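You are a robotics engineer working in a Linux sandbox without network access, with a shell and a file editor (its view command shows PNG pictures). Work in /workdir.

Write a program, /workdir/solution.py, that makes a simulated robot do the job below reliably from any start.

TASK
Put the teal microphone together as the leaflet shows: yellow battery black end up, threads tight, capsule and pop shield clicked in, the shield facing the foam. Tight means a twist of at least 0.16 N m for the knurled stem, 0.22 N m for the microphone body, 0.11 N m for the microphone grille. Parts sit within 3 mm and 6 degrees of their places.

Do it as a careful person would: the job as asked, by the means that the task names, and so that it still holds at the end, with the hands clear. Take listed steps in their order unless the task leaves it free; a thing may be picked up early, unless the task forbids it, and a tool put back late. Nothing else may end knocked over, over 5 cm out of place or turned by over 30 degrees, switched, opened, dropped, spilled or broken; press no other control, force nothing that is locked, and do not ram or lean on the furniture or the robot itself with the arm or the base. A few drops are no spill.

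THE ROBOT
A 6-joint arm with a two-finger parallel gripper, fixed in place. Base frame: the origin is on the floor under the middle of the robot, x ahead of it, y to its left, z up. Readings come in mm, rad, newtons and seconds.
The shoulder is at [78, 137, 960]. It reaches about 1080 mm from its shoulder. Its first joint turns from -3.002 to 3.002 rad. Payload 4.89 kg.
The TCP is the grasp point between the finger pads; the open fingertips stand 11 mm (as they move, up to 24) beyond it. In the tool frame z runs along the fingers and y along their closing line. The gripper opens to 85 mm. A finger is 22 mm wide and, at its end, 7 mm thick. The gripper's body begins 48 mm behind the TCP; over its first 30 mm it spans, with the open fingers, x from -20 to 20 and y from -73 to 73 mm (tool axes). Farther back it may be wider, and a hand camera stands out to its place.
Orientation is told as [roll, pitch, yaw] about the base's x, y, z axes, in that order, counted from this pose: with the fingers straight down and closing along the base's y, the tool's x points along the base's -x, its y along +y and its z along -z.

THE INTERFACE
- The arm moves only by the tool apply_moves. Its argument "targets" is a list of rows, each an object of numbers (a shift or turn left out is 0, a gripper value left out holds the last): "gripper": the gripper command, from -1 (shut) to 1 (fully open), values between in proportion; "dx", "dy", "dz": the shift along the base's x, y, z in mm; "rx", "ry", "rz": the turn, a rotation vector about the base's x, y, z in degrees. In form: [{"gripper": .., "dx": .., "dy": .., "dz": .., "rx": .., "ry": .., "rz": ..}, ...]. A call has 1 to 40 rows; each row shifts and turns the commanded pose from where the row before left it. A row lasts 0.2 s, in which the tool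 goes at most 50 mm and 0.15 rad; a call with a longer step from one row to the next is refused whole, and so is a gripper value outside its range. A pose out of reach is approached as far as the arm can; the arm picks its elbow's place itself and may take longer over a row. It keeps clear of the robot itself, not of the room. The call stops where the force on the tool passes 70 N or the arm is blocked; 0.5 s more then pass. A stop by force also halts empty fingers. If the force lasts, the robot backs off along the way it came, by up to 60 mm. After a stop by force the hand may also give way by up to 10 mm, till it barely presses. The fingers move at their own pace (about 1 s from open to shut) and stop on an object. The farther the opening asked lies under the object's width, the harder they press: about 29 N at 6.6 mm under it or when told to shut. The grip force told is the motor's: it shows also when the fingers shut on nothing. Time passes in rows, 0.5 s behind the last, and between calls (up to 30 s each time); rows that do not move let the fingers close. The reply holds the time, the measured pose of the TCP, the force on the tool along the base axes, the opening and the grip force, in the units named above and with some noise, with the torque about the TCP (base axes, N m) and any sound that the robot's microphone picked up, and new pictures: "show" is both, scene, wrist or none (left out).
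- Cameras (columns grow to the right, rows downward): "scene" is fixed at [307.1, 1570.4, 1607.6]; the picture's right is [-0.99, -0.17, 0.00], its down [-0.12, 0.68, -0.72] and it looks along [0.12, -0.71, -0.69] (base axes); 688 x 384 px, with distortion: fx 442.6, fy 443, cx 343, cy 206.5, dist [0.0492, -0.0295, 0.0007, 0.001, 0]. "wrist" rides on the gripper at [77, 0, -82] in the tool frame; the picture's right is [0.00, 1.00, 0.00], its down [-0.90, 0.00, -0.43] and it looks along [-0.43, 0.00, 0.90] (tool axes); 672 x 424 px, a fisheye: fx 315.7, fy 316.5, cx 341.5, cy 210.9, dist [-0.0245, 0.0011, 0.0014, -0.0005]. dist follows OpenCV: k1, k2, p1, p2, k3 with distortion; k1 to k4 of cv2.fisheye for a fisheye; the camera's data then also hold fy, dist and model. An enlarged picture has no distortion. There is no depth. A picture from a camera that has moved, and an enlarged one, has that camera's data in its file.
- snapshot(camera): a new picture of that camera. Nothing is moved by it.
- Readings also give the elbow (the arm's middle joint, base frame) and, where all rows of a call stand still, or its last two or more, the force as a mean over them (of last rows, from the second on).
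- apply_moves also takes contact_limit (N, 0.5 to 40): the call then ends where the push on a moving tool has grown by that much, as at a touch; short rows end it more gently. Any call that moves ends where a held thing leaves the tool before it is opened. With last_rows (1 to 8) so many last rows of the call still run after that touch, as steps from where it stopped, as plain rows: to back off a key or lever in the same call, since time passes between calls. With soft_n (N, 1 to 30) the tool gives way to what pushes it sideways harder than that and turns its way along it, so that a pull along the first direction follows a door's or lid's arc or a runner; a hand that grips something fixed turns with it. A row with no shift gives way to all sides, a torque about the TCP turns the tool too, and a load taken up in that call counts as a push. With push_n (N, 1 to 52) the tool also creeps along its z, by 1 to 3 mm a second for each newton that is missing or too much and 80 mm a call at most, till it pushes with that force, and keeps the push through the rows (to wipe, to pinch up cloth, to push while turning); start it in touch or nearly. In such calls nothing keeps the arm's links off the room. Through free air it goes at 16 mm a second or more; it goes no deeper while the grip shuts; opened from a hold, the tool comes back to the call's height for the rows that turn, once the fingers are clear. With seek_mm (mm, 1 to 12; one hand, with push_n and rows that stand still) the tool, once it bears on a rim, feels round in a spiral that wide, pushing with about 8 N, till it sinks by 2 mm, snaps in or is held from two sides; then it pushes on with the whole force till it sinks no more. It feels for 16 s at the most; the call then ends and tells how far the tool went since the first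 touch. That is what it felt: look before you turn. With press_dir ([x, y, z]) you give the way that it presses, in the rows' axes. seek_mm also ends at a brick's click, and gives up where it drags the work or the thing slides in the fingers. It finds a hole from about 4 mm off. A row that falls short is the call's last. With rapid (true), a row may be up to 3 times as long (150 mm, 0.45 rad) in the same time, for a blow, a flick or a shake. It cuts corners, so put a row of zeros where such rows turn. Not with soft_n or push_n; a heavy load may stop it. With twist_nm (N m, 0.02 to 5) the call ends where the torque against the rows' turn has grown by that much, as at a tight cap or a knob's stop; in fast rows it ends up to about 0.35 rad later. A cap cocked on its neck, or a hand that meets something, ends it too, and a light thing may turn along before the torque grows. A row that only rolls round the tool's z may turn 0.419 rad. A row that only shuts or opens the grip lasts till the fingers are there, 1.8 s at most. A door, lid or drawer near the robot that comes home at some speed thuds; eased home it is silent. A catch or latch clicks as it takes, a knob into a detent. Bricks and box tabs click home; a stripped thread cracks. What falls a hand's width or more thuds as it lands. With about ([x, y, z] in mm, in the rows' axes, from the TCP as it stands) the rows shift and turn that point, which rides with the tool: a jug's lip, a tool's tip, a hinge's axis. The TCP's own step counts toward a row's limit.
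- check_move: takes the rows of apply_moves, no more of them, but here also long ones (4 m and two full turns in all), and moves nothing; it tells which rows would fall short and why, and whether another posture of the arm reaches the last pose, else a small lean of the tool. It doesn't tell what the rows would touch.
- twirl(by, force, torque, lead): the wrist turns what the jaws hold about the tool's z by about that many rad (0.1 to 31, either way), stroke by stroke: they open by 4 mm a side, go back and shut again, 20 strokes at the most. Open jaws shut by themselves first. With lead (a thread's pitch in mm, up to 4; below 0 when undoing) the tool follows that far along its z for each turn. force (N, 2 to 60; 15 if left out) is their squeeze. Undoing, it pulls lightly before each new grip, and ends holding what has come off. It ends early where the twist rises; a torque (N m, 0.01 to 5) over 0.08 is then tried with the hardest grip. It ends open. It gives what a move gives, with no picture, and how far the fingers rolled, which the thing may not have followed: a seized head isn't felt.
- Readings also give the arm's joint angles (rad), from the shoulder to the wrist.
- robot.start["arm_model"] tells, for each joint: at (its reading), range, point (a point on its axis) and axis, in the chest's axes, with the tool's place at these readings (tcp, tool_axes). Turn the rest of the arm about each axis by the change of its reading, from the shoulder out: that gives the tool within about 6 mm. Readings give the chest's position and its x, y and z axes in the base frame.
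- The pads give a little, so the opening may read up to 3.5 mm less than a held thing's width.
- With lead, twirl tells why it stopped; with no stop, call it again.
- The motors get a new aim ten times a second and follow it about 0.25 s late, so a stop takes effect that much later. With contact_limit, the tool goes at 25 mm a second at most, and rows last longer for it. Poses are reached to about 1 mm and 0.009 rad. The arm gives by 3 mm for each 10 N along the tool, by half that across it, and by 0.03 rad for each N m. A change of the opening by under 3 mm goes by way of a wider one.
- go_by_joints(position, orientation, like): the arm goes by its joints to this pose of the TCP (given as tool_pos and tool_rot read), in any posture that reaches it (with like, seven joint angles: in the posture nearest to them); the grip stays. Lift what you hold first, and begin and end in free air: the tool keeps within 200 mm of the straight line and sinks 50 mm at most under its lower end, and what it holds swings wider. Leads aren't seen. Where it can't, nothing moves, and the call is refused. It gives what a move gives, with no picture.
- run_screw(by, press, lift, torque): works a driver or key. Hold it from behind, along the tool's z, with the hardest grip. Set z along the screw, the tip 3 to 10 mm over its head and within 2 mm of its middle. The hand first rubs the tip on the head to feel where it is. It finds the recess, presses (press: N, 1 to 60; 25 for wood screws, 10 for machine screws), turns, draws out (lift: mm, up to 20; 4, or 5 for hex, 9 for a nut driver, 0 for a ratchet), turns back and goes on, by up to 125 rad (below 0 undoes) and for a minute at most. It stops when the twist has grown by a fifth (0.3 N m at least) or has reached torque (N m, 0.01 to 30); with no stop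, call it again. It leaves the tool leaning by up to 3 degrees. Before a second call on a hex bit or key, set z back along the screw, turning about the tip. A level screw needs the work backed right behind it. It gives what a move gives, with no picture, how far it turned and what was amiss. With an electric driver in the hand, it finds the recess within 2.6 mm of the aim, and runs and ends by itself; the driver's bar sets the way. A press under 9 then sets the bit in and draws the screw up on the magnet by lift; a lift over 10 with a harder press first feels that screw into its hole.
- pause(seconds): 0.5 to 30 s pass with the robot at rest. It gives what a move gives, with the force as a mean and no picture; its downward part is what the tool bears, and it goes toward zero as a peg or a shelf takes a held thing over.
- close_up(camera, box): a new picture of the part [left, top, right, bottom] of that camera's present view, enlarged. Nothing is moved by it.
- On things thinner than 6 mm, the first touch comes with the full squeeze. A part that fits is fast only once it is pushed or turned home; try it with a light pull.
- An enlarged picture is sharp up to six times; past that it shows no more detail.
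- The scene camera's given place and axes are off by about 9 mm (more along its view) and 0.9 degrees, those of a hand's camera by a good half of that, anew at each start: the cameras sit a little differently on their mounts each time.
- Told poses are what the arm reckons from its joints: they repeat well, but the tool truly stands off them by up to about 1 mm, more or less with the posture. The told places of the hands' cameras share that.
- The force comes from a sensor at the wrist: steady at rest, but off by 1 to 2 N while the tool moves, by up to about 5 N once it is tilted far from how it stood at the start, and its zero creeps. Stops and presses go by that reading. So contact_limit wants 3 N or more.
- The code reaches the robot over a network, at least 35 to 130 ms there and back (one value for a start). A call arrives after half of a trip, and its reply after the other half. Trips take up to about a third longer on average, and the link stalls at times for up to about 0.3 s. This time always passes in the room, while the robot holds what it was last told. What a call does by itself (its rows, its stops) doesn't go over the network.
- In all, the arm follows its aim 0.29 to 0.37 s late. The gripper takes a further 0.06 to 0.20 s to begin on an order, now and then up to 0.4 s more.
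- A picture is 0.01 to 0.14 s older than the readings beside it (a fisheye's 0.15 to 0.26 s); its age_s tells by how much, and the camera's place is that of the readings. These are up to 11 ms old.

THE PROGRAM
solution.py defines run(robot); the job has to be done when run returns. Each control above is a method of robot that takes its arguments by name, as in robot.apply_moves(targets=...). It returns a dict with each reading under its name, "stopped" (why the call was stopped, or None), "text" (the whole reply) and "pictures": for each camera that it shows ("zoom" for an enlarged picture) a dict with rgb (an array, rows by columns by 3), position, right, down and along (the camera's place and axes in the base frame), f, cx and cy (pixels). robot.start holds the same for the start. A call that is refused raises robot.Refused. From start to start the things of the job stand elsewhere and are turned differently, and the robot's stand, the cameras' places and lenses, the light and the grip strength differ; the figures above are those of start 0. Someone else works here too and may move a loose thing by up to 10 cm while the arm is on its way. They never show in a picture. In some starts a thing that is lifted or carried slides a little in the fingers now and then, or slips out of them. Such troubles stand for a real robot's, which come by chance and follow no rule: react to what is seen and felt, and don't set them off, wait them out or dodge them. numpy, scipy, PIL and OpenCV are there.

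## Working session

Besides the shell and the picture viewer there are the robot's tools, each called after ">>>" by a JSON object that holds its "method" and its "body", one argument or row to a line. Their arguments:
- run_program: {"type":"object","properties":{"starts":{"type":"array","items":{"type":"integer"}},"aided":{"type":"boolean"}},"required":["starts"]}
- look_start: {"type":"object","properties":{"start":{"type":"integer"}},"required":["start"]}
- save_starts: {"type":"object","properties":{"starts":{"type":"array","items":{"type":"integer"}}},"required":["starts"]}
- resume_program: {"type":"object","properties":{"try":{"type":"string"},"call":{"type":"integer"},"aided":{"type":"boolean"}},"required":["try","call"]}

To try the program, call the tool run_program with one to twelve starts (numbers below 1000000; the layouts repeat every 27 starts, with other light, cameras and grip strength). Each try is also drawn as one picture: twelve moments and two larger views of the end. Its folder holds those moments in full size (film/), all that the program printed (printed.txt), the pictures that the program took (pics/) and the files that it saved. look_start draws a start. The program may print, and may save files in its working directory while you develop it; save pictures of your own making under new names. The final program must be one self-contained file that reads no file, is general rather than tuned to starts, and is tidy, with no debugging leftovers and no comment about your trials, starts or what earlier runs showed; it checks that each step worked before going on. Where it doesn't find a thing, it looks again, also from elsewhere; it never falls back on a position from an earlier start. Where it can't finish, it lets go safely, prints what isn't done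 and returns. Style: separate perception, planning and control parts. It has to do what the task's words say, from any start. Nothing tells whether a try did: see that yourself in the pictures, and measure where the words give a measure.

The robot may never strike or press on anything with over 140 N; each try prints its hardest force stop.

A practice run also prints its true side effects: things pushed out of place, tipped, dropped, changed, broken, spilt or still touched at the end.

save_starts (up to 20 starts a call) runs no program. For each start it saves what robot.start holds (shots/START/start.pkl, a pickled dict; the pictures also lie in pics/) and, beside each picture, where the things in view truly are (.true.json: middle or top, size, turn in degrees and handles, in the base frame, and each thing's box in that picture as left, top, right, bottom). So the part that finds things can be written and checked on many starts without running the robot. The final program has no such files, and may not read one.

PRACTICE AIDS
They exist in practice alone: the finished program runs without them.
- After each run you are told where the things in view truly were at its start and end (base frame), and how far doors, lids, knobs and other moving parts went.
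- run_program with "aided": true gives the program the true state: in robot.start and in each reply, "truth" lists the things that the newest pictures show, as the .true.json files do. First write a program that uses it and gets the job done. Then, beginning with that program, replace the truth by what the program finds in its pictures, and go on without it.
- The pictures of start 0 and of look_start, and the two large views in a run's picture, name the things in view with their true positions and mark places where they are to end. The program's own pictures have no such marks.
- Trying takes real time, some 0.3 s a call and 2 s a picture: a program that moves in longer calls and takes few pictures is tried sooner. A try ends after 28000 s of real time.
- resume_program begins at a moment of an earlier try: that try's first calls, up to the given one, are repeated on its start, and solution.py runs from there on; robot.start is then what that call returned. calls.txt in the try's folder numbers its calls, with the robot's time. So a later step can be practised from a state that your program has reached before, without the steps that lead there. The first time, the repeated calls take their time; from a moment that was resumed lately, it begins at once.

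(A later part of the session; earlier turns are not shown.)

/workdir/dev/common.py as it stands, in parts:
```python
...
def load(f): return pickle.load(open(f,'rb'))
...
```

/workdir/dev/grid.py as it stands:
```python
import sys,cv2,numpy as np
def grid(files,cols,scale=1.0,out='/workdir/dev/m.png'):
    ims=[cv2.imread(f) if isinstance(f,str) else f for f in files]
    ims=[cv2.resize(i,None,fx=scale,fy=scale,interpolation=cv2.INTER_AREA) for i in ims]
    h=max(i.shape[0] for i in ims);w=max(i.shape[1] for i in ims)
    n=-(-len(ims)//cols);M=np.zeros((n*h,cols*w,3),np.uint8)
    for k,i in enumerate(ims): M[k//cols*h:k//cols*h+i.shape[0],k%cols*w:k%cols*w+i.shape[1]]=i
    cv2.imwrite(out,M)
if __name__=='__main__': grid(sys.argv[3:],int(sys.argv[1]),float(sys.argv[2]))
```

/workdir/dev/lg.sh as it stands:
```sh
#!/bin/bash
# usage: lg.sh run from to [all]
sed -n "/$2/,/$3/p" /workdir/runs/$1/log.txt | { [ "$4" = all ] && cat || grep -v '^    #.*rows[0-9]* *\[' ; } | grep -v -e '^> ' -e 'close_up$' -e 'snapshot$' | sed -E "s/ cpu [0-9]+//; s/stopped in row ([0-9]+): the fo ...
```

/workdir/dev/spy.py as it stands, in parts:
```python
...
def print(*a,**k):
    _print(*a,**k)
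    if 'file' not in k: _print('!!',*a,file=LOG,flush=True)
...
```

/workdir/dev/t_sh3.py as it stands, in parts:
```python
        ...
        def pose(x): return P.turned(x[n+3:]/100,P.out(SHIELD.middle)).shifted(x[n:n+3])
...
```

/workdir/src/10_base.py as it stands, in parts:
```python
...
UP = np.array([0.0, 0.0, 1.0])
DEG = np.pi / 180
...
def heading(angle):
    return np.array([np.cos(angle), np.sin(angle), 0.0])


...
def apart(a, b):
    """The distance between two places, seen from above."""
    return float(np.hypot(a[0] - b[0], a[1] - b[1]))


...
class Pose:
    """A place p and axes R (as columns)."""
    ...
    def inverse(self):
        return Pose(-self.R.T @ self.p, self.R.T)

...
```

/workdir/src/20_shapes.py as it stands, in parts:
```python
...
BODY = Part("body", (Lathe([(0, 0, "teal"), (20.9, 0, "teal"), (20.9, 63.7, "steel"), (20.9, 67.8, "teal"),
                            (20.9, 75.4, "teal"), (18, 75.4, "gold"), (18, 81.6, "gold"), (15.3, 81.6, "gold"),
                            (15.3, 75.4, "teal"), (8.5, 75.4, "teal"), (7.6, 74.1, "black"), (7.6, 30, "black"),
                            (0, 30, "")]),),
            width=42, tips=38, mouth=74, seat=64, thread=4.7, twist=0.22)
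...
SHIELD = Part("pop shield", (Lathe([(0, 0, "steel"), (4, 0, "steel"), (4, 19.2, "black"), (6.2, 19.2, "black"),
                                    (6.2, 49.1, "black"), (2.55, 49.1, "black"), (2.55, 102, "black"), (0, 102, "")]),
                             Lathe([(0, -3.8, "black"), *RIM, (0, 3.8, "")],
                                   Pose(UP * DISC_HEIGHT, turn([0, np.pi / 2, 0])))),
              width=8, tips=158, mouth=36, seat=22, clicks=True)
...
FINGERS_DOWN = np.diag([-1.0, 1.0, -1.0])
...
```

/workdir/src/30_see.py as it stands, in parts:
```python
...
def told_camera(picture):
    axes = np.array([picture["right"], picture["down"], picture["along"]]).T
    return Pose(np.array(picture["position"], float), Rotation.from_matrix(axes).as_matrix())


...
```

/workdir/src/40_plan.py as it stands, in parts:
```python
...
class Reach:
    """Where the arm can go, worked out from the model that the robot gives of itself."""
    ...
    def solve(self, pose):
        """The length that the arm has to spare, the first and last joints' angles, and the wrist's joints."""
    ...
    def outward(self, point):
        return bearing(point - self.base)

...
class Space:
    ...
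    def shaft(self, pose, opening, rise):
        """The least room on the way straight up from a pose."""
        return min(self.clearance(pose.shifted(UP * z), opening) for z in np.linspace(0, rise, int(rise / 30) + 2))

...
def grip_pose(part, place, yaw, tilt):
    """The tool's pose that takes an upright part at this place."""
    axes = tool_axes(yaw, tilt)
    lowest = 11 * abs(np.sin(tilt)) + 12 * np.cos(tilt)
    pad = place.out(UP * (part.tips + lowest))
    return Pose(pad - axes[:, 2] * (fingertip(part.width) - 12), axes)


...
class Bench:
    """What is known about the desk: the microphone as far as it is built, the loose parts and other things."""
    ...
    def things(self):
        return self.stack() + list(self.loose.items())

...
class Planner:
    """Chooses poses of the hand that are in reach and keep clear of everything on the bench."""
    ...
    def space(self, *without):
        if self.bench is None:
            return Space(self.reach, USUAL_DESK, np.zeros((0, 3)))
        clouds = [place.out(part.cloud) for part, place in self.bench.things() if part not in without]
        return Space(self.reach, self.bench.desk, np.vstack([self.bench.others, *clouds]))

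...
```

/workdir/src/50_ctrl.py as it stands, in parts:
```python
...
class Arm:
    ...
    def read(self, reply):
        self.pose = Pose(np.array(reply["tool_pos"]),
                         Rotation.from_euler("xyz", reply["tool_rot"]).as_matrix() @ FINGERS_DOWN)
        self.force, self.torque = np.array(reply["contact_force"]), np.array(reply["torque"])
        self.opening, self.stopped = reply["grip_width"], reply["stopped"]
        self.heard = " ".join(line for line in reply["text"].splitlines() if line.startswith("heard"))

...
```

```bash
cd /workdir; W=200 dev/lg.sh 010_start7 '===== grille' 'ZZZ' | grep -v 'twist_nm: 0.07\|g54\|g40' | head -90; grep -n 'heard\|click\|snap[^s]' runs/010_start7/log.txt | head; W=260 dev/lg.sh 010_start7 '===== capsule' '===== grille' all | tail -12
```

```text
===== grille #235 t535
< pick tilt 0 yaw 49 room 39
 #236 t540 rows8 g60 [458.3, 464.1, 919.0] yaw49.8 F [-1.1, -0.2, -0.2] tz 0.02 w 60.4 0.0 
 ? grille share 0.99 colour 0.93 ev 0.77
< confirm [454.9 464.4 763.4] lean 0.0 err [0.9 0.4 3.4] tilt 0
 #241 t547 rows14 {contact_limit: 6} [455.1, 464.0, 800.4] yaw49.3 F [-1.0, -0.5, 0.0] tz 0.0 w 60.4 0.0 
 ? grille share 1.00 colour 0.84 ev 0.60
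< confirm [454.5 464.5 763.4] lean 0.0 err [0.5 0.5 3.4] tilt 0
 #243 t550 rows1 g0 [454.1, 464.4, 800.6] yaw49.3 F [-0.9, -0.4, -0.1] tz 0.0 w 41.6 42.3 
 ? grille share 0.96 colour 0.88 ev 0.45
< measure_held ([517.9 566.1 931.5] lean 0.2 err [-0. 1. 3.5] tilt 0, held, array([-0.5, 0.1, 37.4]))
< check_foot (True, [518.1 565.9 763.4] lean 0.0 err [0.1 0.9 3.4] tilt 0)
 #250 t560 rows10 {contact_limit: 4} [518.1, 565.6, 942.8] yaw50.8 F [-1.1, -0.5, 0.3] tz 0.01 w 41.6 42.4 stopped in row 8: the force on the tool changed by as much as was asked; the commanded pose n
< lower (np.True_, h 142.0)
 #251 t563 rows8 {twist_nm: 0.1} [518.2, 565.5, 942.6] yaw11.0 F [-1.4, -1.2, 2.5] tz 0.03 w 41.6 43.3 
< stroke tilt 0 yaw 203..-109
 #255 t576 rows15 {contact_limit: 6} [518.4, 566.7, 940.3] yaw-156.9 F [-0.6, -0.3, 0.1] tz 0.0 w 54.3 0.1 
 #279 t662 rows1 g0 [518.1, 565.6, 940.7] yaw-156.8 F [-1.1, -0.2, 0.2] tz -0.02 w 40.9 41.8 
< tighten True
 seat grille [-0. -0.1 1.2] share 1.00
< inspect {: [518.0, 566.0, 924.0], : 165.0, tilt: 0, foot_top_z: [899.0, 949.0]}
===== foam cover #291 t678
< pick tilt 15 yaw 89 room 22
 #292 t685 rows19 g76 [394.7, 713.0, 925.5] yaw89.0 F [-1.3, -0.4, 1.1] tz -0.05 w 76.0 0.0 
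 ? foam cover share 0.90 colour 1.00 ev 0.87
< confirm [393.7 714.3 763.4] lean 0.0 err [-0.3 -0.7 3.4] tilt 0
 #297 t692 rows14 {contact_limit: 6} [393.7, 711.9, 807.4] yaw89.0 F [-1.5, -0.2, 1.4] tz -0.06 w 76.0 0.0 
 ? foam cover share 0.84 colour 1.00 ev 0.78
< confirm [393.6 714.4 763.4] lean 0.0 err [-0.4 -0.6 3.4] tilt 0
 #299 t695 rows1 g0 [393.7, 711.9, 807.4] yaw89.0 F [-1.6, -0.2, 1.1] tz -0.06 w 57.6 42.5 
 ? foam cover share 0.70 colour 0.97 ev 0.53
< measure_held ([518.6 565.3 972.4] lean 0.2 err [-0.3 -0.7 4.4] tilt 0, held, array([ 8.8, 0.2, 42.2]))
< check_foot (True, [517.7 565.5 763.4] lean 0.0 err [-0.3 -0.5 3.4] tilt 0)
 #306 t709 rows27 {contact_limit: 4} [516.4, 564.2, 948.5] yaw51.2 F [-1.4, -0.4, 2.0] tz -0.02 w 57.6 42.0 stopped in row 27: the force on the tool changed by as much as was asked; the commanded pose
< lower (np.True_, h 142.0)
 #307 t711 rows1 g70 [516.5, 564.2, 948.5] yaw51.1 F [-1.4, -0.3, 1.1] tz -0.03 w 70.5 0.1 
 seat foam cover [-0.2 0.4 0.1] share 0.87
< inspect {: [518.0, 567.0, 930.0], : -14.0, tilt: 0, foot_top_z: [901.0, 959.0]}
===== pop shield #309 t713
< pick tilt 30 yaw 114 room 40
 #310 t716 rows14 g26 [753.0, 401.9, 1058.9] yaw114.1 F [-2.2, -0.4, 0.0] tz -0.18 w 26.0 0.0 
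 ? pop shield share 0.83 colour 0.85 ev 0.62
< confirm [745.3 410.8 768.1] lean 2.8 err [ 0.7 -0.8 3.2] tilt 3
 #315 t723 rows11 {contact_limit: 6} [752.2, 398.4, 952.4] yaw114.4 F [-1.9, -0.6, 0.9] tz -0.15 w 26.0 0.0 
 #316 t725 rows1 g0 [752.2, 398.4, 952.4] yaw114.4 F [-2.1, -0.6, 0.7] tz -0.16 w 8.0 43.9 
!! pop shield: there is no free way for the hand
 ? pop shield share 0.88 colour 0.79 ev 0.63
< measure_held ([745.4 411. 812.2] lean 2.5 err [ 0.6 -0.3 3.2] tilt 2, held, array([ 79.6, 1.9, 167.2]))
 #321 t734 rows19 {contact_limit: 4} [747.5, 405.1, 952.5] yaw111.8 F [-1.8, -0.4, 1.7] tz -0.13 w 8.0 43.8 stopped in row 16: the force on the tool changed by as much as was asked; the commanded pose
 #322 t735 rows1 g20 [747.4, 405.1, 952.5] yaw111.8 F [-1.6, -0.5, 1.2] tz -0.13 w 19.6 0.1 
< pick tilt 30 yaw 112 room 40
 #324 t738 rows4 g26 [752.0, 398.0, 1056.8] yaw112.1 F [-2.3, 0.1, 0.8] tz -0.18 w 25.6 0.1 
 ? pop shield share 0.93 colour 1.00 ev 0.78
< confirm [745.7 411.4 768.3] lean 5.0 err [ 0.8 -0.8 4.1] tilt 5
 #329 t745 rows11 {contact_limit: 6} [753.4, 393.2, 951.6] yaw111.8 F [-2.3, 0.0, 0.9] tz -0.18 w 25.6 0.2 
 #330 t746 rows1 g0 [753.4, 393.2, 951.6] yaw111.8 F [-2.1, 0.0, 1.4] tz -0.17 w 8.0 43.5 
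!! pop shield: there is no free way for the hand
 ? pop shield share 0.90 colour 0.79 ev 0.62
< measure_held ([745.8 411.9 812.4] lean 5.0 err [ 0.9 -1.4 3.2] tilt 5, held, array([ 73.9, -0.4, 169.2]))
 #335 t755 rows19 {contact_limit: 4} [747.4, 407.9, 952.5] yaw111.8 F [-2.1, -0.2, 1.6] tz -0.14 w 8.0 44.1 stopped in row 16: the force on the tool changed by as much as was asked; the commanded pose
 #336 t757 rows1 g20 [747.4, 407.9, 952.5] yaw111.8 F [-1.7, -0.4, 0.9] tz -0.12 w 19.6 0.0 
< pick tilt 30 yaw 112 room 40
 #338 t760 rows4 g26 [754.5, 392.5, 1056.8] yaw111.8 F [-2.3, -0.1, 0.3] tz -0.19 w 25.6 0.2 
 ? pop shield share 0.55 colour 0.71 ev 0.44
< confirm None
 #343 t770 rows21 g85 [709.3, 389.3, 1099.6] yaw31.4 F [-1.2, 0.1, -0.9] tz 0.02 w 85.1 0.0 
 ? pop shield share 0.72 colour 0.90 ev 0.40
< confirm [742.8 421. 767.6] lean 1.0 err [-0.4 4.4 3.8] tilt 5
< pick tilt 30 yaw 112 room 40
 #346 t780 rows20 g26 [746.5, 418.2, 1056.4] yaw112.3 F [-2.2, 0.0, 1.2] tz -0.16 w 26.4 0.0 
 ? pop shield share 0.83 colour 0.77 ev 0.58
< confirm [746.5 410.4 768.1] lean 4.5 err [ 1. -0.7 4. ] tilt 5
 #351 t787 rows11 {contact_limit: 6} [745.7, 417.6, 952.0] yaw112.0 F [-2.1, -0.5, 1.1] tz -0.15 w 26.4 0.1 
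 #352 t788 rows1 g0 [745.6, 417.6, 952.0] yaw111.9 F [-2.4, -0.4, 1.6] tz -0.15 w 8.0 43.5 
!! pop shield: there is no free way for the hand
 ? pop shield share 0.87 colour 0.84 ev 0.71
< measure_held ([747.6 410.7 812.6] lean 4.5 err [ 0.4 -0.7 3.5] tilt 5, held, array([ 97.5, 1.2, 156.2]))
 #357 t797 rows19 {contact_limit: 4} [748.7, 403.6, 951.7] yaw112.2 F [-2.5, -0.3, 1.9] tz -0.2 w 8.0 43.5 stopped in row 16: the force on the tool changed by as much as was asked; the commanded pose 
 #358 t799 rows1 g20 [748.7, 403.6, 951.7] yaw112.2 F [-2.4, -0.2, 1.0] tz -0.2 w 19.6 0.0 
< pick tilt 30 yaw 112 room 40
 #360 t802 rows4 g26 [746.1, 418.6, 1056.0] yaw111.8 F [-2.3, -0.8, 1.1] tz -0.2 w 25.6 0.0 
 ? pop shield share 0.50 colour 0.72 ev 0.39
< confirm None
 #365 t812 rows21 g85 [722.1, 396.1, 1099.4] yaw30.8 F [-1.7, -0.2, -0.8] tz 0.02 w 85.1 0.0 
 ? pop shield share 0.97 colour 0.98 ev 0.73
< confirm [746.4 413. 768. ] lean 3.0 err [1. 1. 3.1] tilt 3
< pick tilt 30 yaw 112 room 40
 #368 t821 rows20 g26 [755.9, 402.5, 1056.4] yaw111.7 F [-2.0, -0.3, 1.0] tz -0.15 w 26.4 0.0 
 ? pop shield share 0.86 colour 0.84 ev 0.62
< confirm [746. 410.9 768.1] lean 3.1 err [ 0.7 -1.3 3.1] tilt 3
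355:    #232 t532 rows13 {'contact_limit': 4}  [518.2, 565.2, 939.1] yaw50.6 F [-2.7, -0.4, -1.8] tz -0.01 w 30.0 43.4 stopped in row 12: the force on the tool changed by as much as was asked; the commanded pose now lies on the row's line, as far along as the tool got ['heard: snap']
 ? capsule share 0.89 colour 0.86 ev 0.72
< measure_held ([517.6 565.5 930.4] lean 0.4 err [-0.5 0.6 3.6] tilt 0, held, array([-0.3, 0.4, 36.4]))
< check_foot (True, [518.1 565.9 763.4] lean 0.0 err [0.1 0.9 3.4] tilt 0)
 #230 t527 rows2 [517.7, 566.5, 957.1] yaw50.6 F [-1.1, -0.4, 0.0] tz 0.02 w 30.0 44.1 
 #231 t529 rows3 [518.6, 565.1, 948.6] yaw50.6 F [-1.1, -0.8, -0.2] tz 0.02 w 30.0 44.0 
 #232 t532 rows13 {contact_limit: 4} [518.2, 565.2, 939.1] yaw50.6 F [-2.7, -0.4, -1.8] tz -0.01 w 30.0 43.4 stopped in row 12: the force on the tool changed by as much as was asked; the commanded pose now lies on the rows line, as far along as the tool got [h
< lower (np.True_, h 139.2)
 #233 t533 rows1 g42 [519.1, 565.4, 939.9] yaw50.7 F [-0.8, -0.4, -0.3] tz 0.01 w 42.4 0.0 
 #234 t535 rows5 [518.5, 564.7, 981.0] yaw50.7 F [-0.7, 0.0, -0.8] tz -0.02 w 42.4 0.1 
 seat capsule [ 0.1 -0.1 0.5] share 0.99
< inspect {: [518.0, 565.0, 916.0], : -169.0, tilt: 0, foot_top_z: [899.0, 933.0]}
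===== grille #235 t535
```

View /workdir/runs/010_start7/film.png

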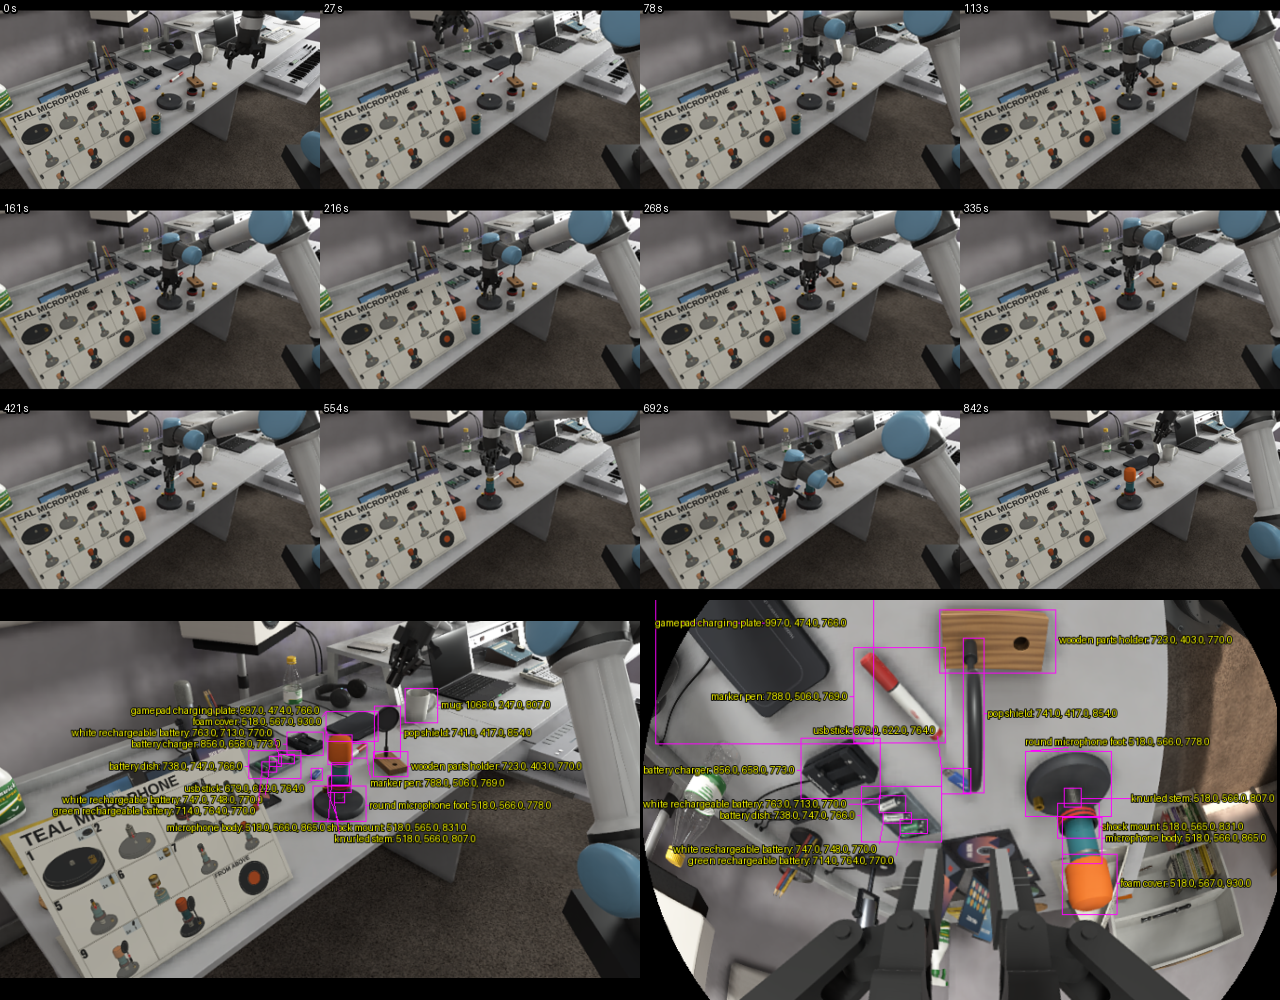

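```bash
cd /workdir; cat >> dev/common.py <<'EOF'

def loadstate(f):
    s=load(f); P=lambda t:Pose(*t)
    b=Bench(P(s['foot']),P(s['socket']),s['others'],{BYN[k]:P(v) for k,v in s['loose'].items()},[BYN[n] for n in s['mounted']])
    st=s['start']; pose=Pose(np.array(st['tool_pos']),Rotation.from_euler('xyz',st['tool_rot']).as_matrix()@FINGERS_DOWN)
    pl=Planner(Reach(st),pose.inverse()@told_camera(st['pictures']['wrist'])); pl.bench=b
    return s,pl
def plot_map(pl,centre,size=400,extra=()):
    k=900/(2*size); im=np.full((900,900,3),255,np.uint8); b=pl.bench
    def px(p): return (int(450-(p[1]-centre[1])*k),int(450-(p[0]-centre[0])*k))
    for p in b.others[np.argsort(b.others[:,2])]:
        c=cv2.applyColorMap(np.uint8([[np.clip((p[2]-b.desk)/300*255,0,255)]]),cv2.COLORMAP_JET)[0,0].tolist(); cv2.circle(im,px(p),2,c,-1)
    for part,place in b.things():
        cv2.circle(im,px(place.p),int(part.radius*k),(0,0,0),1); cv2.putText(im,part.name[:9],px(place.p),0,.4,(0,0,0))
    for p in extra: cv2.circle(im,px(p),2,(255,0,255),-1)
    return im
EOF
cat > dev/t_b2.py <<'EOF'
exec(open('/workdir/dev/common.py').read())
s,pl=loadstate('/workdir/runs/010_start2/state_body.pkl')
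b=pl.bench; p=b.loose[BODY].p
d=np.hypot(*(b.others-p)[:,:2].T); near=b.others[d<70]; print(p, len(near)); print(np.c_[near-p,d[d<70]][np.argsort(d[d<70])][:25].round(0))
sp=pl.space(BODY); out=pl.reach.outward(p)
for tilt in (0,15,30,-15):
    print(tilt,[int(sp.shaft(grip_pose(BODY,b.loose[BODY],out+y,tilt*DEG),60,134)) for y in pl.YAWS])
cv2.imwrite('/workdir/dev/m.png',plot_map(pl,p,300))
EOF
OMP_NUM_THREADS=1 python3 dev/t_b2.py
```

```text
[230.31441643 833.54135751 760.52025143] 181
[[ -5.   8. 100.  10.]
 [ -9.   4. 101.  10.]
 [-10.   2. 100.  10.]
 [-10.  -8. 106.  13.]
 [-12.  -7. 101.  14.]
 [-10. -13. 102.  17.]
 [ 20.  -2. 104.  20.]
 [ -9. -18. 107.  20.]
 [ 20.  -4. 101.  21.]
 [-11. -18. 105.  21.]
 [ 21.  -9.  99.  23.]
 [ 22.  -9. 104.  23.]
 [ 23.  -9.  98.  25.]
 [-24. -16.  93.  29.]
 [-21.  39. 252.  44.]
 [-25.  40. 260.  47.]
 [-21.  42. 252.  47.]
 [-45.  18. 188.  48.]
 [-45.  18. 186.  49.]
 [-21.  44. 252.  49.]
 [-20.  45. 258.  49.]
 [-24.  43. 252.  49.]
 [-47.  20. 188.  51.]
 [-27.  45. 248.  52.]
 [-50.  21. 190.  54.]]
0 [-1, 0, 0, 0, 0, 0, 0, 0, 0, 0, 0, 0, 0, 0, 0, 0, 0, 0, 0, 0, 0, 0, 0, 0, 0, 0, 0, 0, 0, 0, 0, 0, 0, 0, 0, 0, 0, 0, 0, 0, 0]
15 [-1, -1, -1, -1, -1, -1, 2, 3, 2, 2, 2, 2, 2, 1, 1, 1, 2, 1, 1, 1, 0, 0, 0, 0, 0, 0, 0, 0, 0, 0, 0, 0, 0, 0, 0, -1, -1, -1, -1, -1, -1]
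30 [-1, -1, -1, -1, -1, -1, -1, -1, 3, 3, 3, 3, 3, 1, 1, 1, 2, 3, 3, 2, 2, 0, 0, 0, 0, 0, 0, 0, 0, 0, 0, 0, 0, -1, -1, -1, -1, -1, -1, -1, -1]
-15 [-1, 0, 0, 0, 0, 0, 0, 0, 0, 0, 0, 0, -1, -1, -1, -1, -1, -1, -1, -1, -1, -1, -1, -1, -1, -1, -1, -1, -1, 3, 0, 0, 0, 0, 0, 0, 0, 0, 0, 0, 0]
```

View /workdir/dev/m.png

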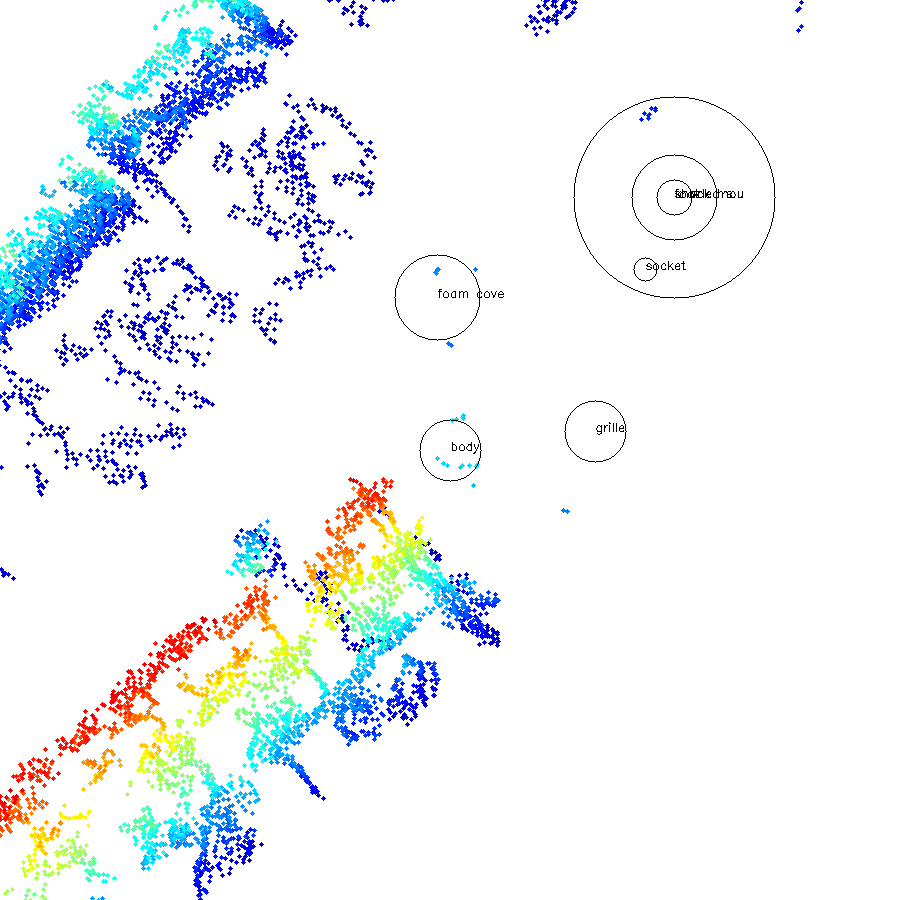

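View /workdir/runs/010_start2/film.png

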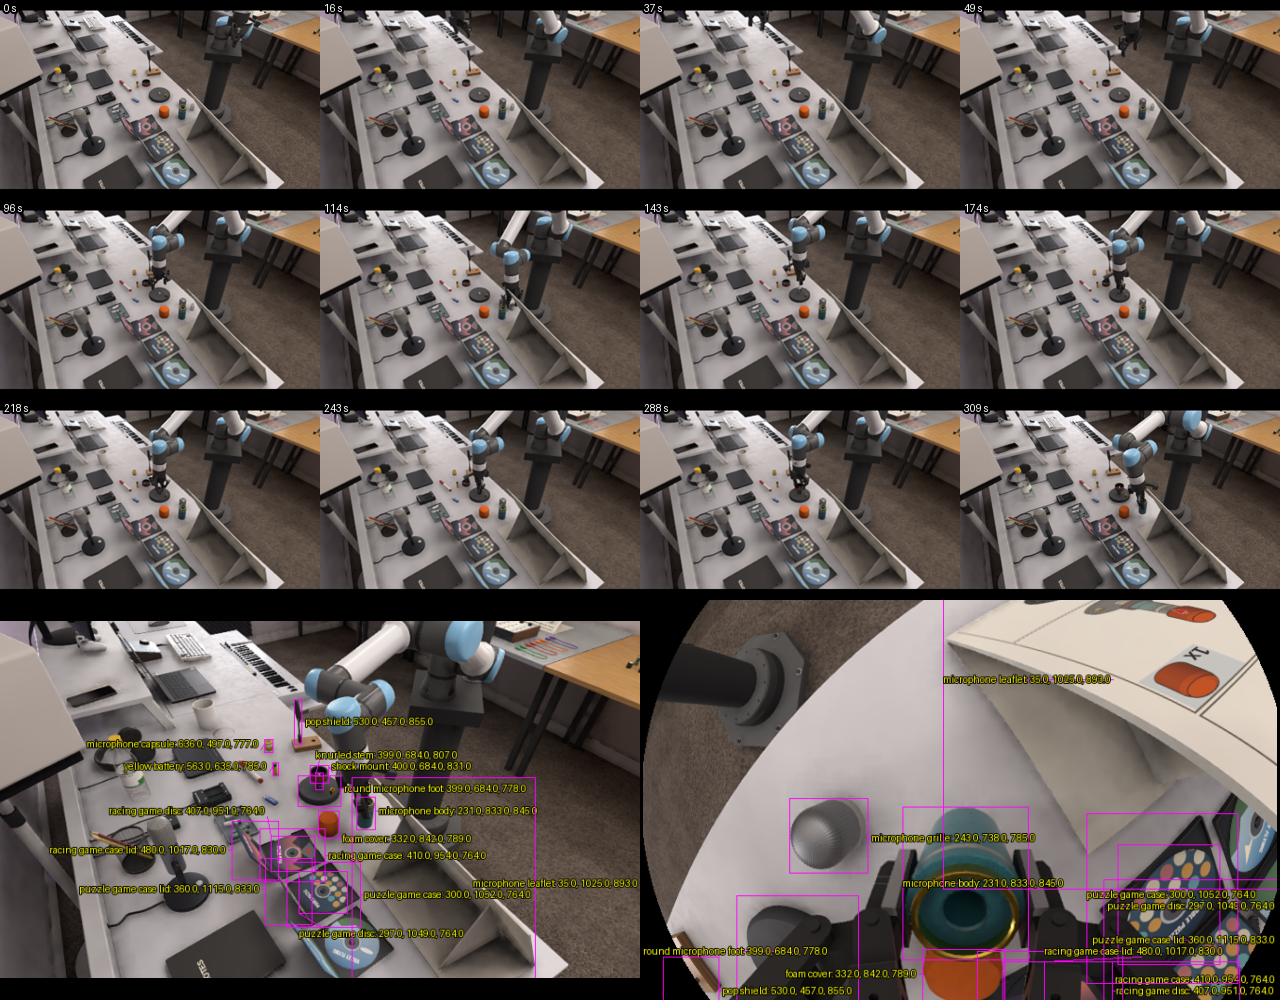

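```bash
cd /workdir; cat dev/t_reach.py; ls shots/3 shots/3/pics; python3 -c "
import json,glob
d=json.load(open(glob.glob('shots/7/pics/*scene*.true.json')[0])); 
d=d if isinstance(d,list) else d.get('things',d)
for t in d:
    if 'foot' in t['name'] or 'shield' in t['name'] or 'holder' in t['name']: print(t)
"; grep -A1 ' foot \[' runs/010_start2/log.txt | head -3; W=230 dev/lg.sh 010_start7 '#184 ' '#197 ' all | cut -c1-130
```

```text
from common import *
import json
for s in range(14):
    st=pickle.load(open(f'/workdir/shots/{s}/start.pkl','rb')); T={}
    for j in glob.glob(f'/workdir/shots/{s}/pics/*.true.json'):
        t=json.load(open(j)); t=t if isinstance(t,list) else t.get('things',t)
        for x in t: T[x['name']]=x
    R=Reach(st); f=T['round microphone foot']; F=np.r_[f['centre'][:2],760]; az=R.outward(F)
    out=[R.solve(grip_pose(p,Pose(F+UP*(p.seat+12)),az,0))[0] for p in ORDER[:-1]]
    S=F+52*heading(f['yaw']*DEG)
    sh=[[R.solve(grip_pose(SHIELD,Pose(S+UP*z),f['yaw']*DEG+k*np.pi/2,t*DEG))[0] for k in(1,-1) for t in (0,25)] for z in (42,)]
    near=sorted((apart(x['centre'],F),n[-7:]) for n,x in T.items() if x is not f)[:2]
    shd=apart(T['pop shield']['centre'],F) if 'pop shield' in T else 0
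    print(s,st['chest position'][2],round(apart(F,R.base)),'sock',round(wrap(f['yaw']*DEG-az)/DEG),np.round(out),np.round(sh[0]),[(round(a),b) for a,b in near],round(shd))
shots/3:
pics
start.pkl

shots/3/pics:
000_scene.json
000_scene.png
000_scene.true.json
000_wrist.json
000_wrist.png
000_wrist.true.json
{'name': 'round microphone foot', 'centre': [518.0, 565.0, 778.0], 'size': [136.0, 136.0, 36.0], 'yaw': 42.0, 'tilt': 0, 'foot_top_z': [760.0, 796.0], 'box': [337, 177, 393, 215]}
{'name': 'pop shield', 'centre': [747.0, 408.0, 855.0], 'size': [13.0, 80.0, 181.0], 'yaw': 22.0, 'tilt': 3, 'foot_top_z': [762.0, 947.0], 'box': [407, 89, 434, 147]}
   foot [399.2 683.9 760.5] lean 0.0 err [-0.8 -0.1  0.5] tilt 0
   socket [350.9 703.3 780.5] lean 0.0
 #184 t455 rows1 g0 [518.2, 565.5, 890.3] yaw-157.0 F [-1.1, -0.1, -0.3] tz 0.0 w 42.0 42.5 
 #185 t456 rows3 [518.2, 565.5, 890.3] yaw-159.3 F [-1.1, -0.3, -0.7] tz 0.16 w 42.0 42.4 
 #186 t457 rows3 [518.2, 565.5, 890.2] yaw-161.7 F [-0.6, -0.4, -0.5] tz 0.22 w 42.0 42.9 
 #187 t459 rows3 [518.2, 565.5, 890.2] yaw-164.4 F [-1.1, -0.3, -0.6] tz 0.27 w 42.0 42.2 
 #188 t460 rows3 [518.2, 565.5, 890.2] yaw-166.5 F [-1.0, -0.3, -1.0] tz 0.26 w 42.0 42.6 
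 #189 t462 rows3 [518.2, 565.5, 890.2] yaw-169.2 F [-1.3, -0.4, -0.1] tz 0.27 w 42.0 42.5 
 #190 t463 rows3 [518.2, 565.5, 890.2] yaw-171.6 F [-1.1, -0.1, -0.7] tz 0.27 w 42.0 42.6 
 #191 t464 rows3 [518.2, 565.5, 890.2] yaw-174.3 F [-1.1, -0.5, -0.5] tz 0.28 w 42.0 41.9 
 #192 t466 rows3 [518.1, 565.5, 890.2] yaw-176.7 F [-0.9, 0.2, -0.4] tz 0.23 w 41.6 41.5 
 #193 t467 rows3 [518.1, 565.4, 890.2] yaw-179.6 F [-1.5, -0.2, -0.3] tz 0.13 w 41.2 40.2 
 #194 t468 rows3 [518.1, 565.4, 890.2] yaw177.9 F [-1.1, -0.5, -0.5] tz 0.04 w 40.9 40.0 
 #195 t470 rows3 [518.1, 565.4, 890.3] yaw175.6 F [-1.0, -0.3, 0.0] tz 0.17 w 40.9 37.7 
 #196 t471 rows3 [518.1, 565.5, 890.3] yaw173.5 F [-0.8, 0.0, -0.7] tz 0.38 w 40.5 37.7 
< tighten True
 #197 t472 rows1 g54 [518.1, 565.4, 890.2] yaw173.0 F [-1.0, -0.3, -0.6] tz 0.0 w 54.0 0.0 
```

```bash
cd /workdir/dev; OMP_NUM_THREADS=1 python3 t_reach.py; cat > t_reach2.py <<'EOF'
from common import *
import json
for s in (4,11,0):
    st=pickle.load(open(f'/workdir/shots/{s}/start.pkl','rb')); T={}
    for j in glob.glob(f'/workdir/shots/{s}/pics/*.true.json'):
        t=json.load(open(j)); t=t if isinstance(t,list) else t.get('things',t)
        for x in t: T[x['name']]=x
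    R=Reach(st); f=T['round microphone foot']; F=np.r_[f['centre'][:2],760]; az=R.outward(F)
    print(s,apart(F,R.base))
    for b in range(-180,180,20):
        S=F+52*heading(az+b*DEG)
        print(b,[(t,*[int(R.solve(grip_pose(SHIELD,Pose(S+UP*50),az+b*DEG+k*np.pi/2,t*DEG))[0]) for k in (1,-1)]) for t in (0,15,30,45,60,75)])
EOF
OMP_NUM_THREADS=1 python3 t_reach2.py
```

```text
0 959.9 737 sock -105 [182. 177. 167. 162. 151. 151. 149.] [149. 263. 149.  33.] [(138, 'k mount'), (152, 'ed stem')] 283
1 960.0 731 sock 142 [189. 183. 173. 168. 157. 157. 155.] [181. 106. 181. 255.] [(135, ' grille'), (199, 'ne body')] 213
2 959.9 764 sock 94 [155. 151. 141. 136. 126. 126. 123.] [115.  -3. 115. 231.] [(152, 'k mount'), (166, ' grille')] 262
3 959.9 825 sock 173 [94. 89. 80. 76. 66. 66. 64.] [103.  89. 103. 113.] [(126, 'capsule'), (164, ' grille')] 206
4 960.1 853 sock -20 [66. 62. 53. 49. 40. 40. 38.] [-19.  15. -19. -55.] [(135, 'ed stem'), (139, ' grille')] 295
5 959.9 750 sock 9 [169. 164. 154. 149. 138. 139. 136.] [77. 53. 77. 96.] [(129, 'ne body'), (138, ' grille')] 256
6 960.1 834 sock -21 [85. 81. 72. 67. 58. 58. 56.] [ -0.  36.  -0. -39.] [(142, 'battery'), (148, 'ed stem')] 269
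7 959.9 727 sock -9 [192. 187. 177. 171. 160. 160. 158.] [ 99. 111.  99.  82.] [(120, ' grille'), (158, 'k mount')] 278
8 959.9 740 sock -101 [179. 174. 164. 159. 148. 148. 146.] [143. 258. 143.  25.] [(141, ' grille'), (156, 'k mount')] 270
9 959.9 805 sock -11 [114. 110. 101.  96.  86.  86.  84.] [25. 42. 25.  6.] [(122, 'battery'), (136, 'ne body')] 281
10 960.0 694 sock 176 [225. 219. 209. 203. 192. 192. 189.] [225. 219. 225. 226.] [(145, 'k mount'), (147, 'ne body')] 300
11 960.2 915 sock 167 [  5.   1.  -7. -11. -20. -20. -22.] [18. -9. 18. 42.] [(127, ' grille'), (155, 'k mount')] 322
12 960.1 789 sock 85 [131. 126. 117. 112. 102. 102. 100.] [ 84. -34.  84. 198.] [(123, ' grille'), (132, 'ne body')] 243
13 960.0 796 sock -106 [123. 118. 109. 104.  94.  94.  92.] [ 94. 207.  94. -22.] [(109, 'capsule'), (119, 'battery')] 254
4 853.0936759817178
-180 [(0, 74, 74), (15, 75, 71), (30, 76, 68), (45, 76, 61), (60, 76, 49), (75, 67, 22)]
-160 [(0, 71, 71), (15, 97, 42), (30, 122, 13), (45, 143, -15), (60, 157, -46), (75, 152, -77)]
-140 [(0, 62, 62), (15, 110, 11), (30, 154, -37), (45, 189, -82), (60, 207, -123), (75, 196, -157)]
-120 [(0, 49, 49), (15, 112, -16), (30, 169, -78), (45, 215, -134), (60, 241, -180), (75, 240, -217)]
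-100 [(0, 32, 32), (15, 102, -39), (30, 167, -106), (45, 219, -166), (60, 250, -216), (75, 255, -254)]
-80 [(0, 15, 15), (15, 83, -54), (30, 147, -120), (45, 199, -178), (60, 230, -228), (75, 233, -267)]
-60 [(0, 0, 0), (15, 58, -60), (30, 113, -117), (45, 160, -169), (60, 188, -215), (75, 185, -254)]
-40 [(0, -12, -12), (15, 29, -56), (30, 70, -98), (45, 106, -137), (60, 132, -176), (75, 136, -214)]
-20 [(0, -21, -21), (15, 0, -43), (30, 20, -65), (45, 38, -86), (60, 52, -109), (75, 56, -143)]
0 [(0, -23, -23), (15, -26, -23), (30, -29, -23), (45, -34, -22), (60, -45, -22), (75, -71, -29)]
20 [(0, -21, -21), (15, -46, 2), (30, -72, 23), (45, -99, 42), (60, -128, 55), (75, -160, 51)]
40 [(0, -12, -12), (15, -59, 30), (30, -104, 70), (45, -147, 101), (60, -186, 117), (75, -221, 104)]
60 [(0, 0, 0), (15, -62, 58), (30, -121, 112), (45, -175, 154), (60, -221, 176), (75, -257, 173)]
80 [(0, 15, 15), (15, -55, 84), (30, -121, 146), (45, -181, 196), (60, -230, 226), (75, -268, 230)]
100 [(0, 32, 32), (15, -38, 102), (30, -106, 167), (45, -165, 220), (60, -215, 252), (75, -253, 257)]
120 [(0, 49, 49), (15, -14, 111), (30, -74, 171), (45, -129, 221), (60, -176, 251), (75, -214, 250)]
140 [(0, 62, 62), (15, 14, 109), (30, -30, 154), (45, -73, 194), (60, -113, 224), (75, -151, 228)]
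160 [(0, 71, 71), (15, 46, 95), (30, 22, 118), (45, -1, 138), (60, -27, 154), (75, -62, 157)]
11 914.5784876105495
-180 [(0, 16, 16), (15, 16, 14), (30, 17, 10), (45, 18, 5), (60, 17, -6), (75, 10, -32)]
-160 [(0, 13, 13), (15, 39, -15), (30, 63, -43), (45, 84, -72), (60, 97, -103), (75, 91, -135)]
-140 [(0, 4, 4), (15, 51, -46), (30, 95, -94), (45, 129, -140), (60, 145, -181), (75, 135, -216)]
-120 [(0, -9, -9), (15, 53, -74), (30, 110, -136), (45, 154, -192), (60, 178, -240), (75, 178, -277)]
-100 [(0, -25, -25), (15, 43, -97), (30, 107, -165), (45, 157, -226), (60, 187, -276), (75, 192, -315)]
-80 [(0, -43, -43), (15, 24, -113), (30, 87, -179), (45, 138, -238), (60, 168, -289), (75, 170, -328)]
-60 [(0, -58, -58), (15, 0, -119), (30, 54, -176), (45, 99, -229), (60, 126, -276), (75, 122, -315)]
-40 [(0, -71, -71), (15, -29, -115), (30, 11, -157), (45, 46, -197), (60, 71, -236), (75, 72, -274)]
-20 [(0, -80, -80), (15, -58, -102), (30, -38, -124), (45, -19, -145), (60, -4, -169), (75, 1, -203)]
0 [(0, -82, -82), (15, -85, -82), (30, -87, -82), (45, -92, -81), (60, -102, -81), (75, -128, -88)]
20 [(0, -80, -80), (15, -105, -57), (30, -131, -35), (45, -157, -17), (60, -186, -4), (75, -219, -10)]
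40 [(0, -71, -71), (15, -118, -28), (30, -163, 10), (45, -206, 41), (60, -246, 56), (75, -281, 44)]
60 [(0, -58, -58), (15, -120, 0), (30, -180, 53), (45, -234, 94), (60, -281, 115), (75, -318, 112)]
80 [(0, -43, -43), (15, -113, 25), (30, -181, 86), (45, -240, 135), (60, -290, 164), (75, -329, 167)]
100 [(0, -25, -25), (15, -97, 43), (30, -164, 107), (45, -225, 159), (60, -275, 190), (75, -314, 194)]
120 [(0, -9, -9), (15, -73, 52), (30, -133, 111), (45, -188, 159), (60, -236, 188), (75, -275, 186)]
140 [(0, 4, 4), (15, -43, 50), (30, -88, 95), (45, -132, 134), (60, -172, 162), (75, -210, 162)]
160 [(0, 13, 13), (15, -11, 37), (30, -36, 60), (45, -59, 80), (60, -85, 97), (75, -120, 103)]
0 736.7731220504722
-180 [(0, 183, 183), (15, 183, 179), (30, 184, 174), (45, 185, 166), (60, 184, 151), (75, 173, 126)]
-160 [(0, 179, 179), (15, 206, 150), (30, 232, 120), (45, 254, 90), (60, 270, 59), (75, 267, 30)]
-140 [(0, 171, 171), (15, 220, 119), (30, 265, 70), (45, 302, 25), (60, 322, -14), (75, 312, -46)]
-120 [(0, 157, 157), (15, 221, 91), (30, 281, 30), (45, 330, -23), (60, 358, -69), (75, 358, -104)]
-100 [(0, 141, 141), (15, 212, 69), (30, 279, 3), (45, 334, -55), (60, 369, -103), (75, 375, -139)]
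-80 [(0, 124, 124), (15, 193, 55), (30, 259, -9), (45, 314, -66), (60, 349, -114), (75, 353, -151)]
-60 [(0, 109, 109), (15, 167, 50), (30, 224, -5), (45, 273, -56), (60, 306, -101), (75, 305, -139)]
-40 [(0, 97, 97), (15, 138, 53), (30, 179, 12), (45, 216, -26), (60, 246, -63), (75, 259, -100)]
-20 [(0, 89, 89), (15, 109, 66), (30, 129, 45), (45, 146, 24), (60, 158, 1), (75, 153, -32)]
0 [(0, 86, 86), (15, 83, 86), (30, 79, 87), (45, 72, 88), (60, 60, 87), (75, 33, 78)]
20 [(0, 89, 89), (15, 62, 112), (30, 36, 134), (45, 9, 153), (60, -19, 167), (75, -50, 165)]
40 [(0, 97, 97), (15, 50, 140), (30, 5, 180), (45, -36, 213), (60, -75, 230), (75, -108, 218)]
60 [(0, 109, 109), (15, 47, 168), (30, -10, 223), (45, -63, 267), (60, -107, 291), (75, -142, 288)]
80 [(0, 124, 124), (15, 54, 193), (30, -11, 258), (45, -69, 310), (60, -116, 343), (75, -153, 347)]
100 [(0, 141, 141), (15, 70, 212), (30, 4, 279), (45, -54, 336), (60, -102, 372), (75, -139, 377)]
120 [(0, 157, 157), (15, 94, 220), (30, 34, 282), (45, -18, 336), (60, -64, 371), (75, -101, 372)]
140 [(0, 171, 171), (15, 123, 217), (30, 78, 263), (45, 35, 306), (60, -3, 340), (75, -40, 354)]
160 [(0, 179, 179), (15, 154, 203), (30, 130, 225), (45, 106, 244), (60, 80, 257), (75, 46, 251)]
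```

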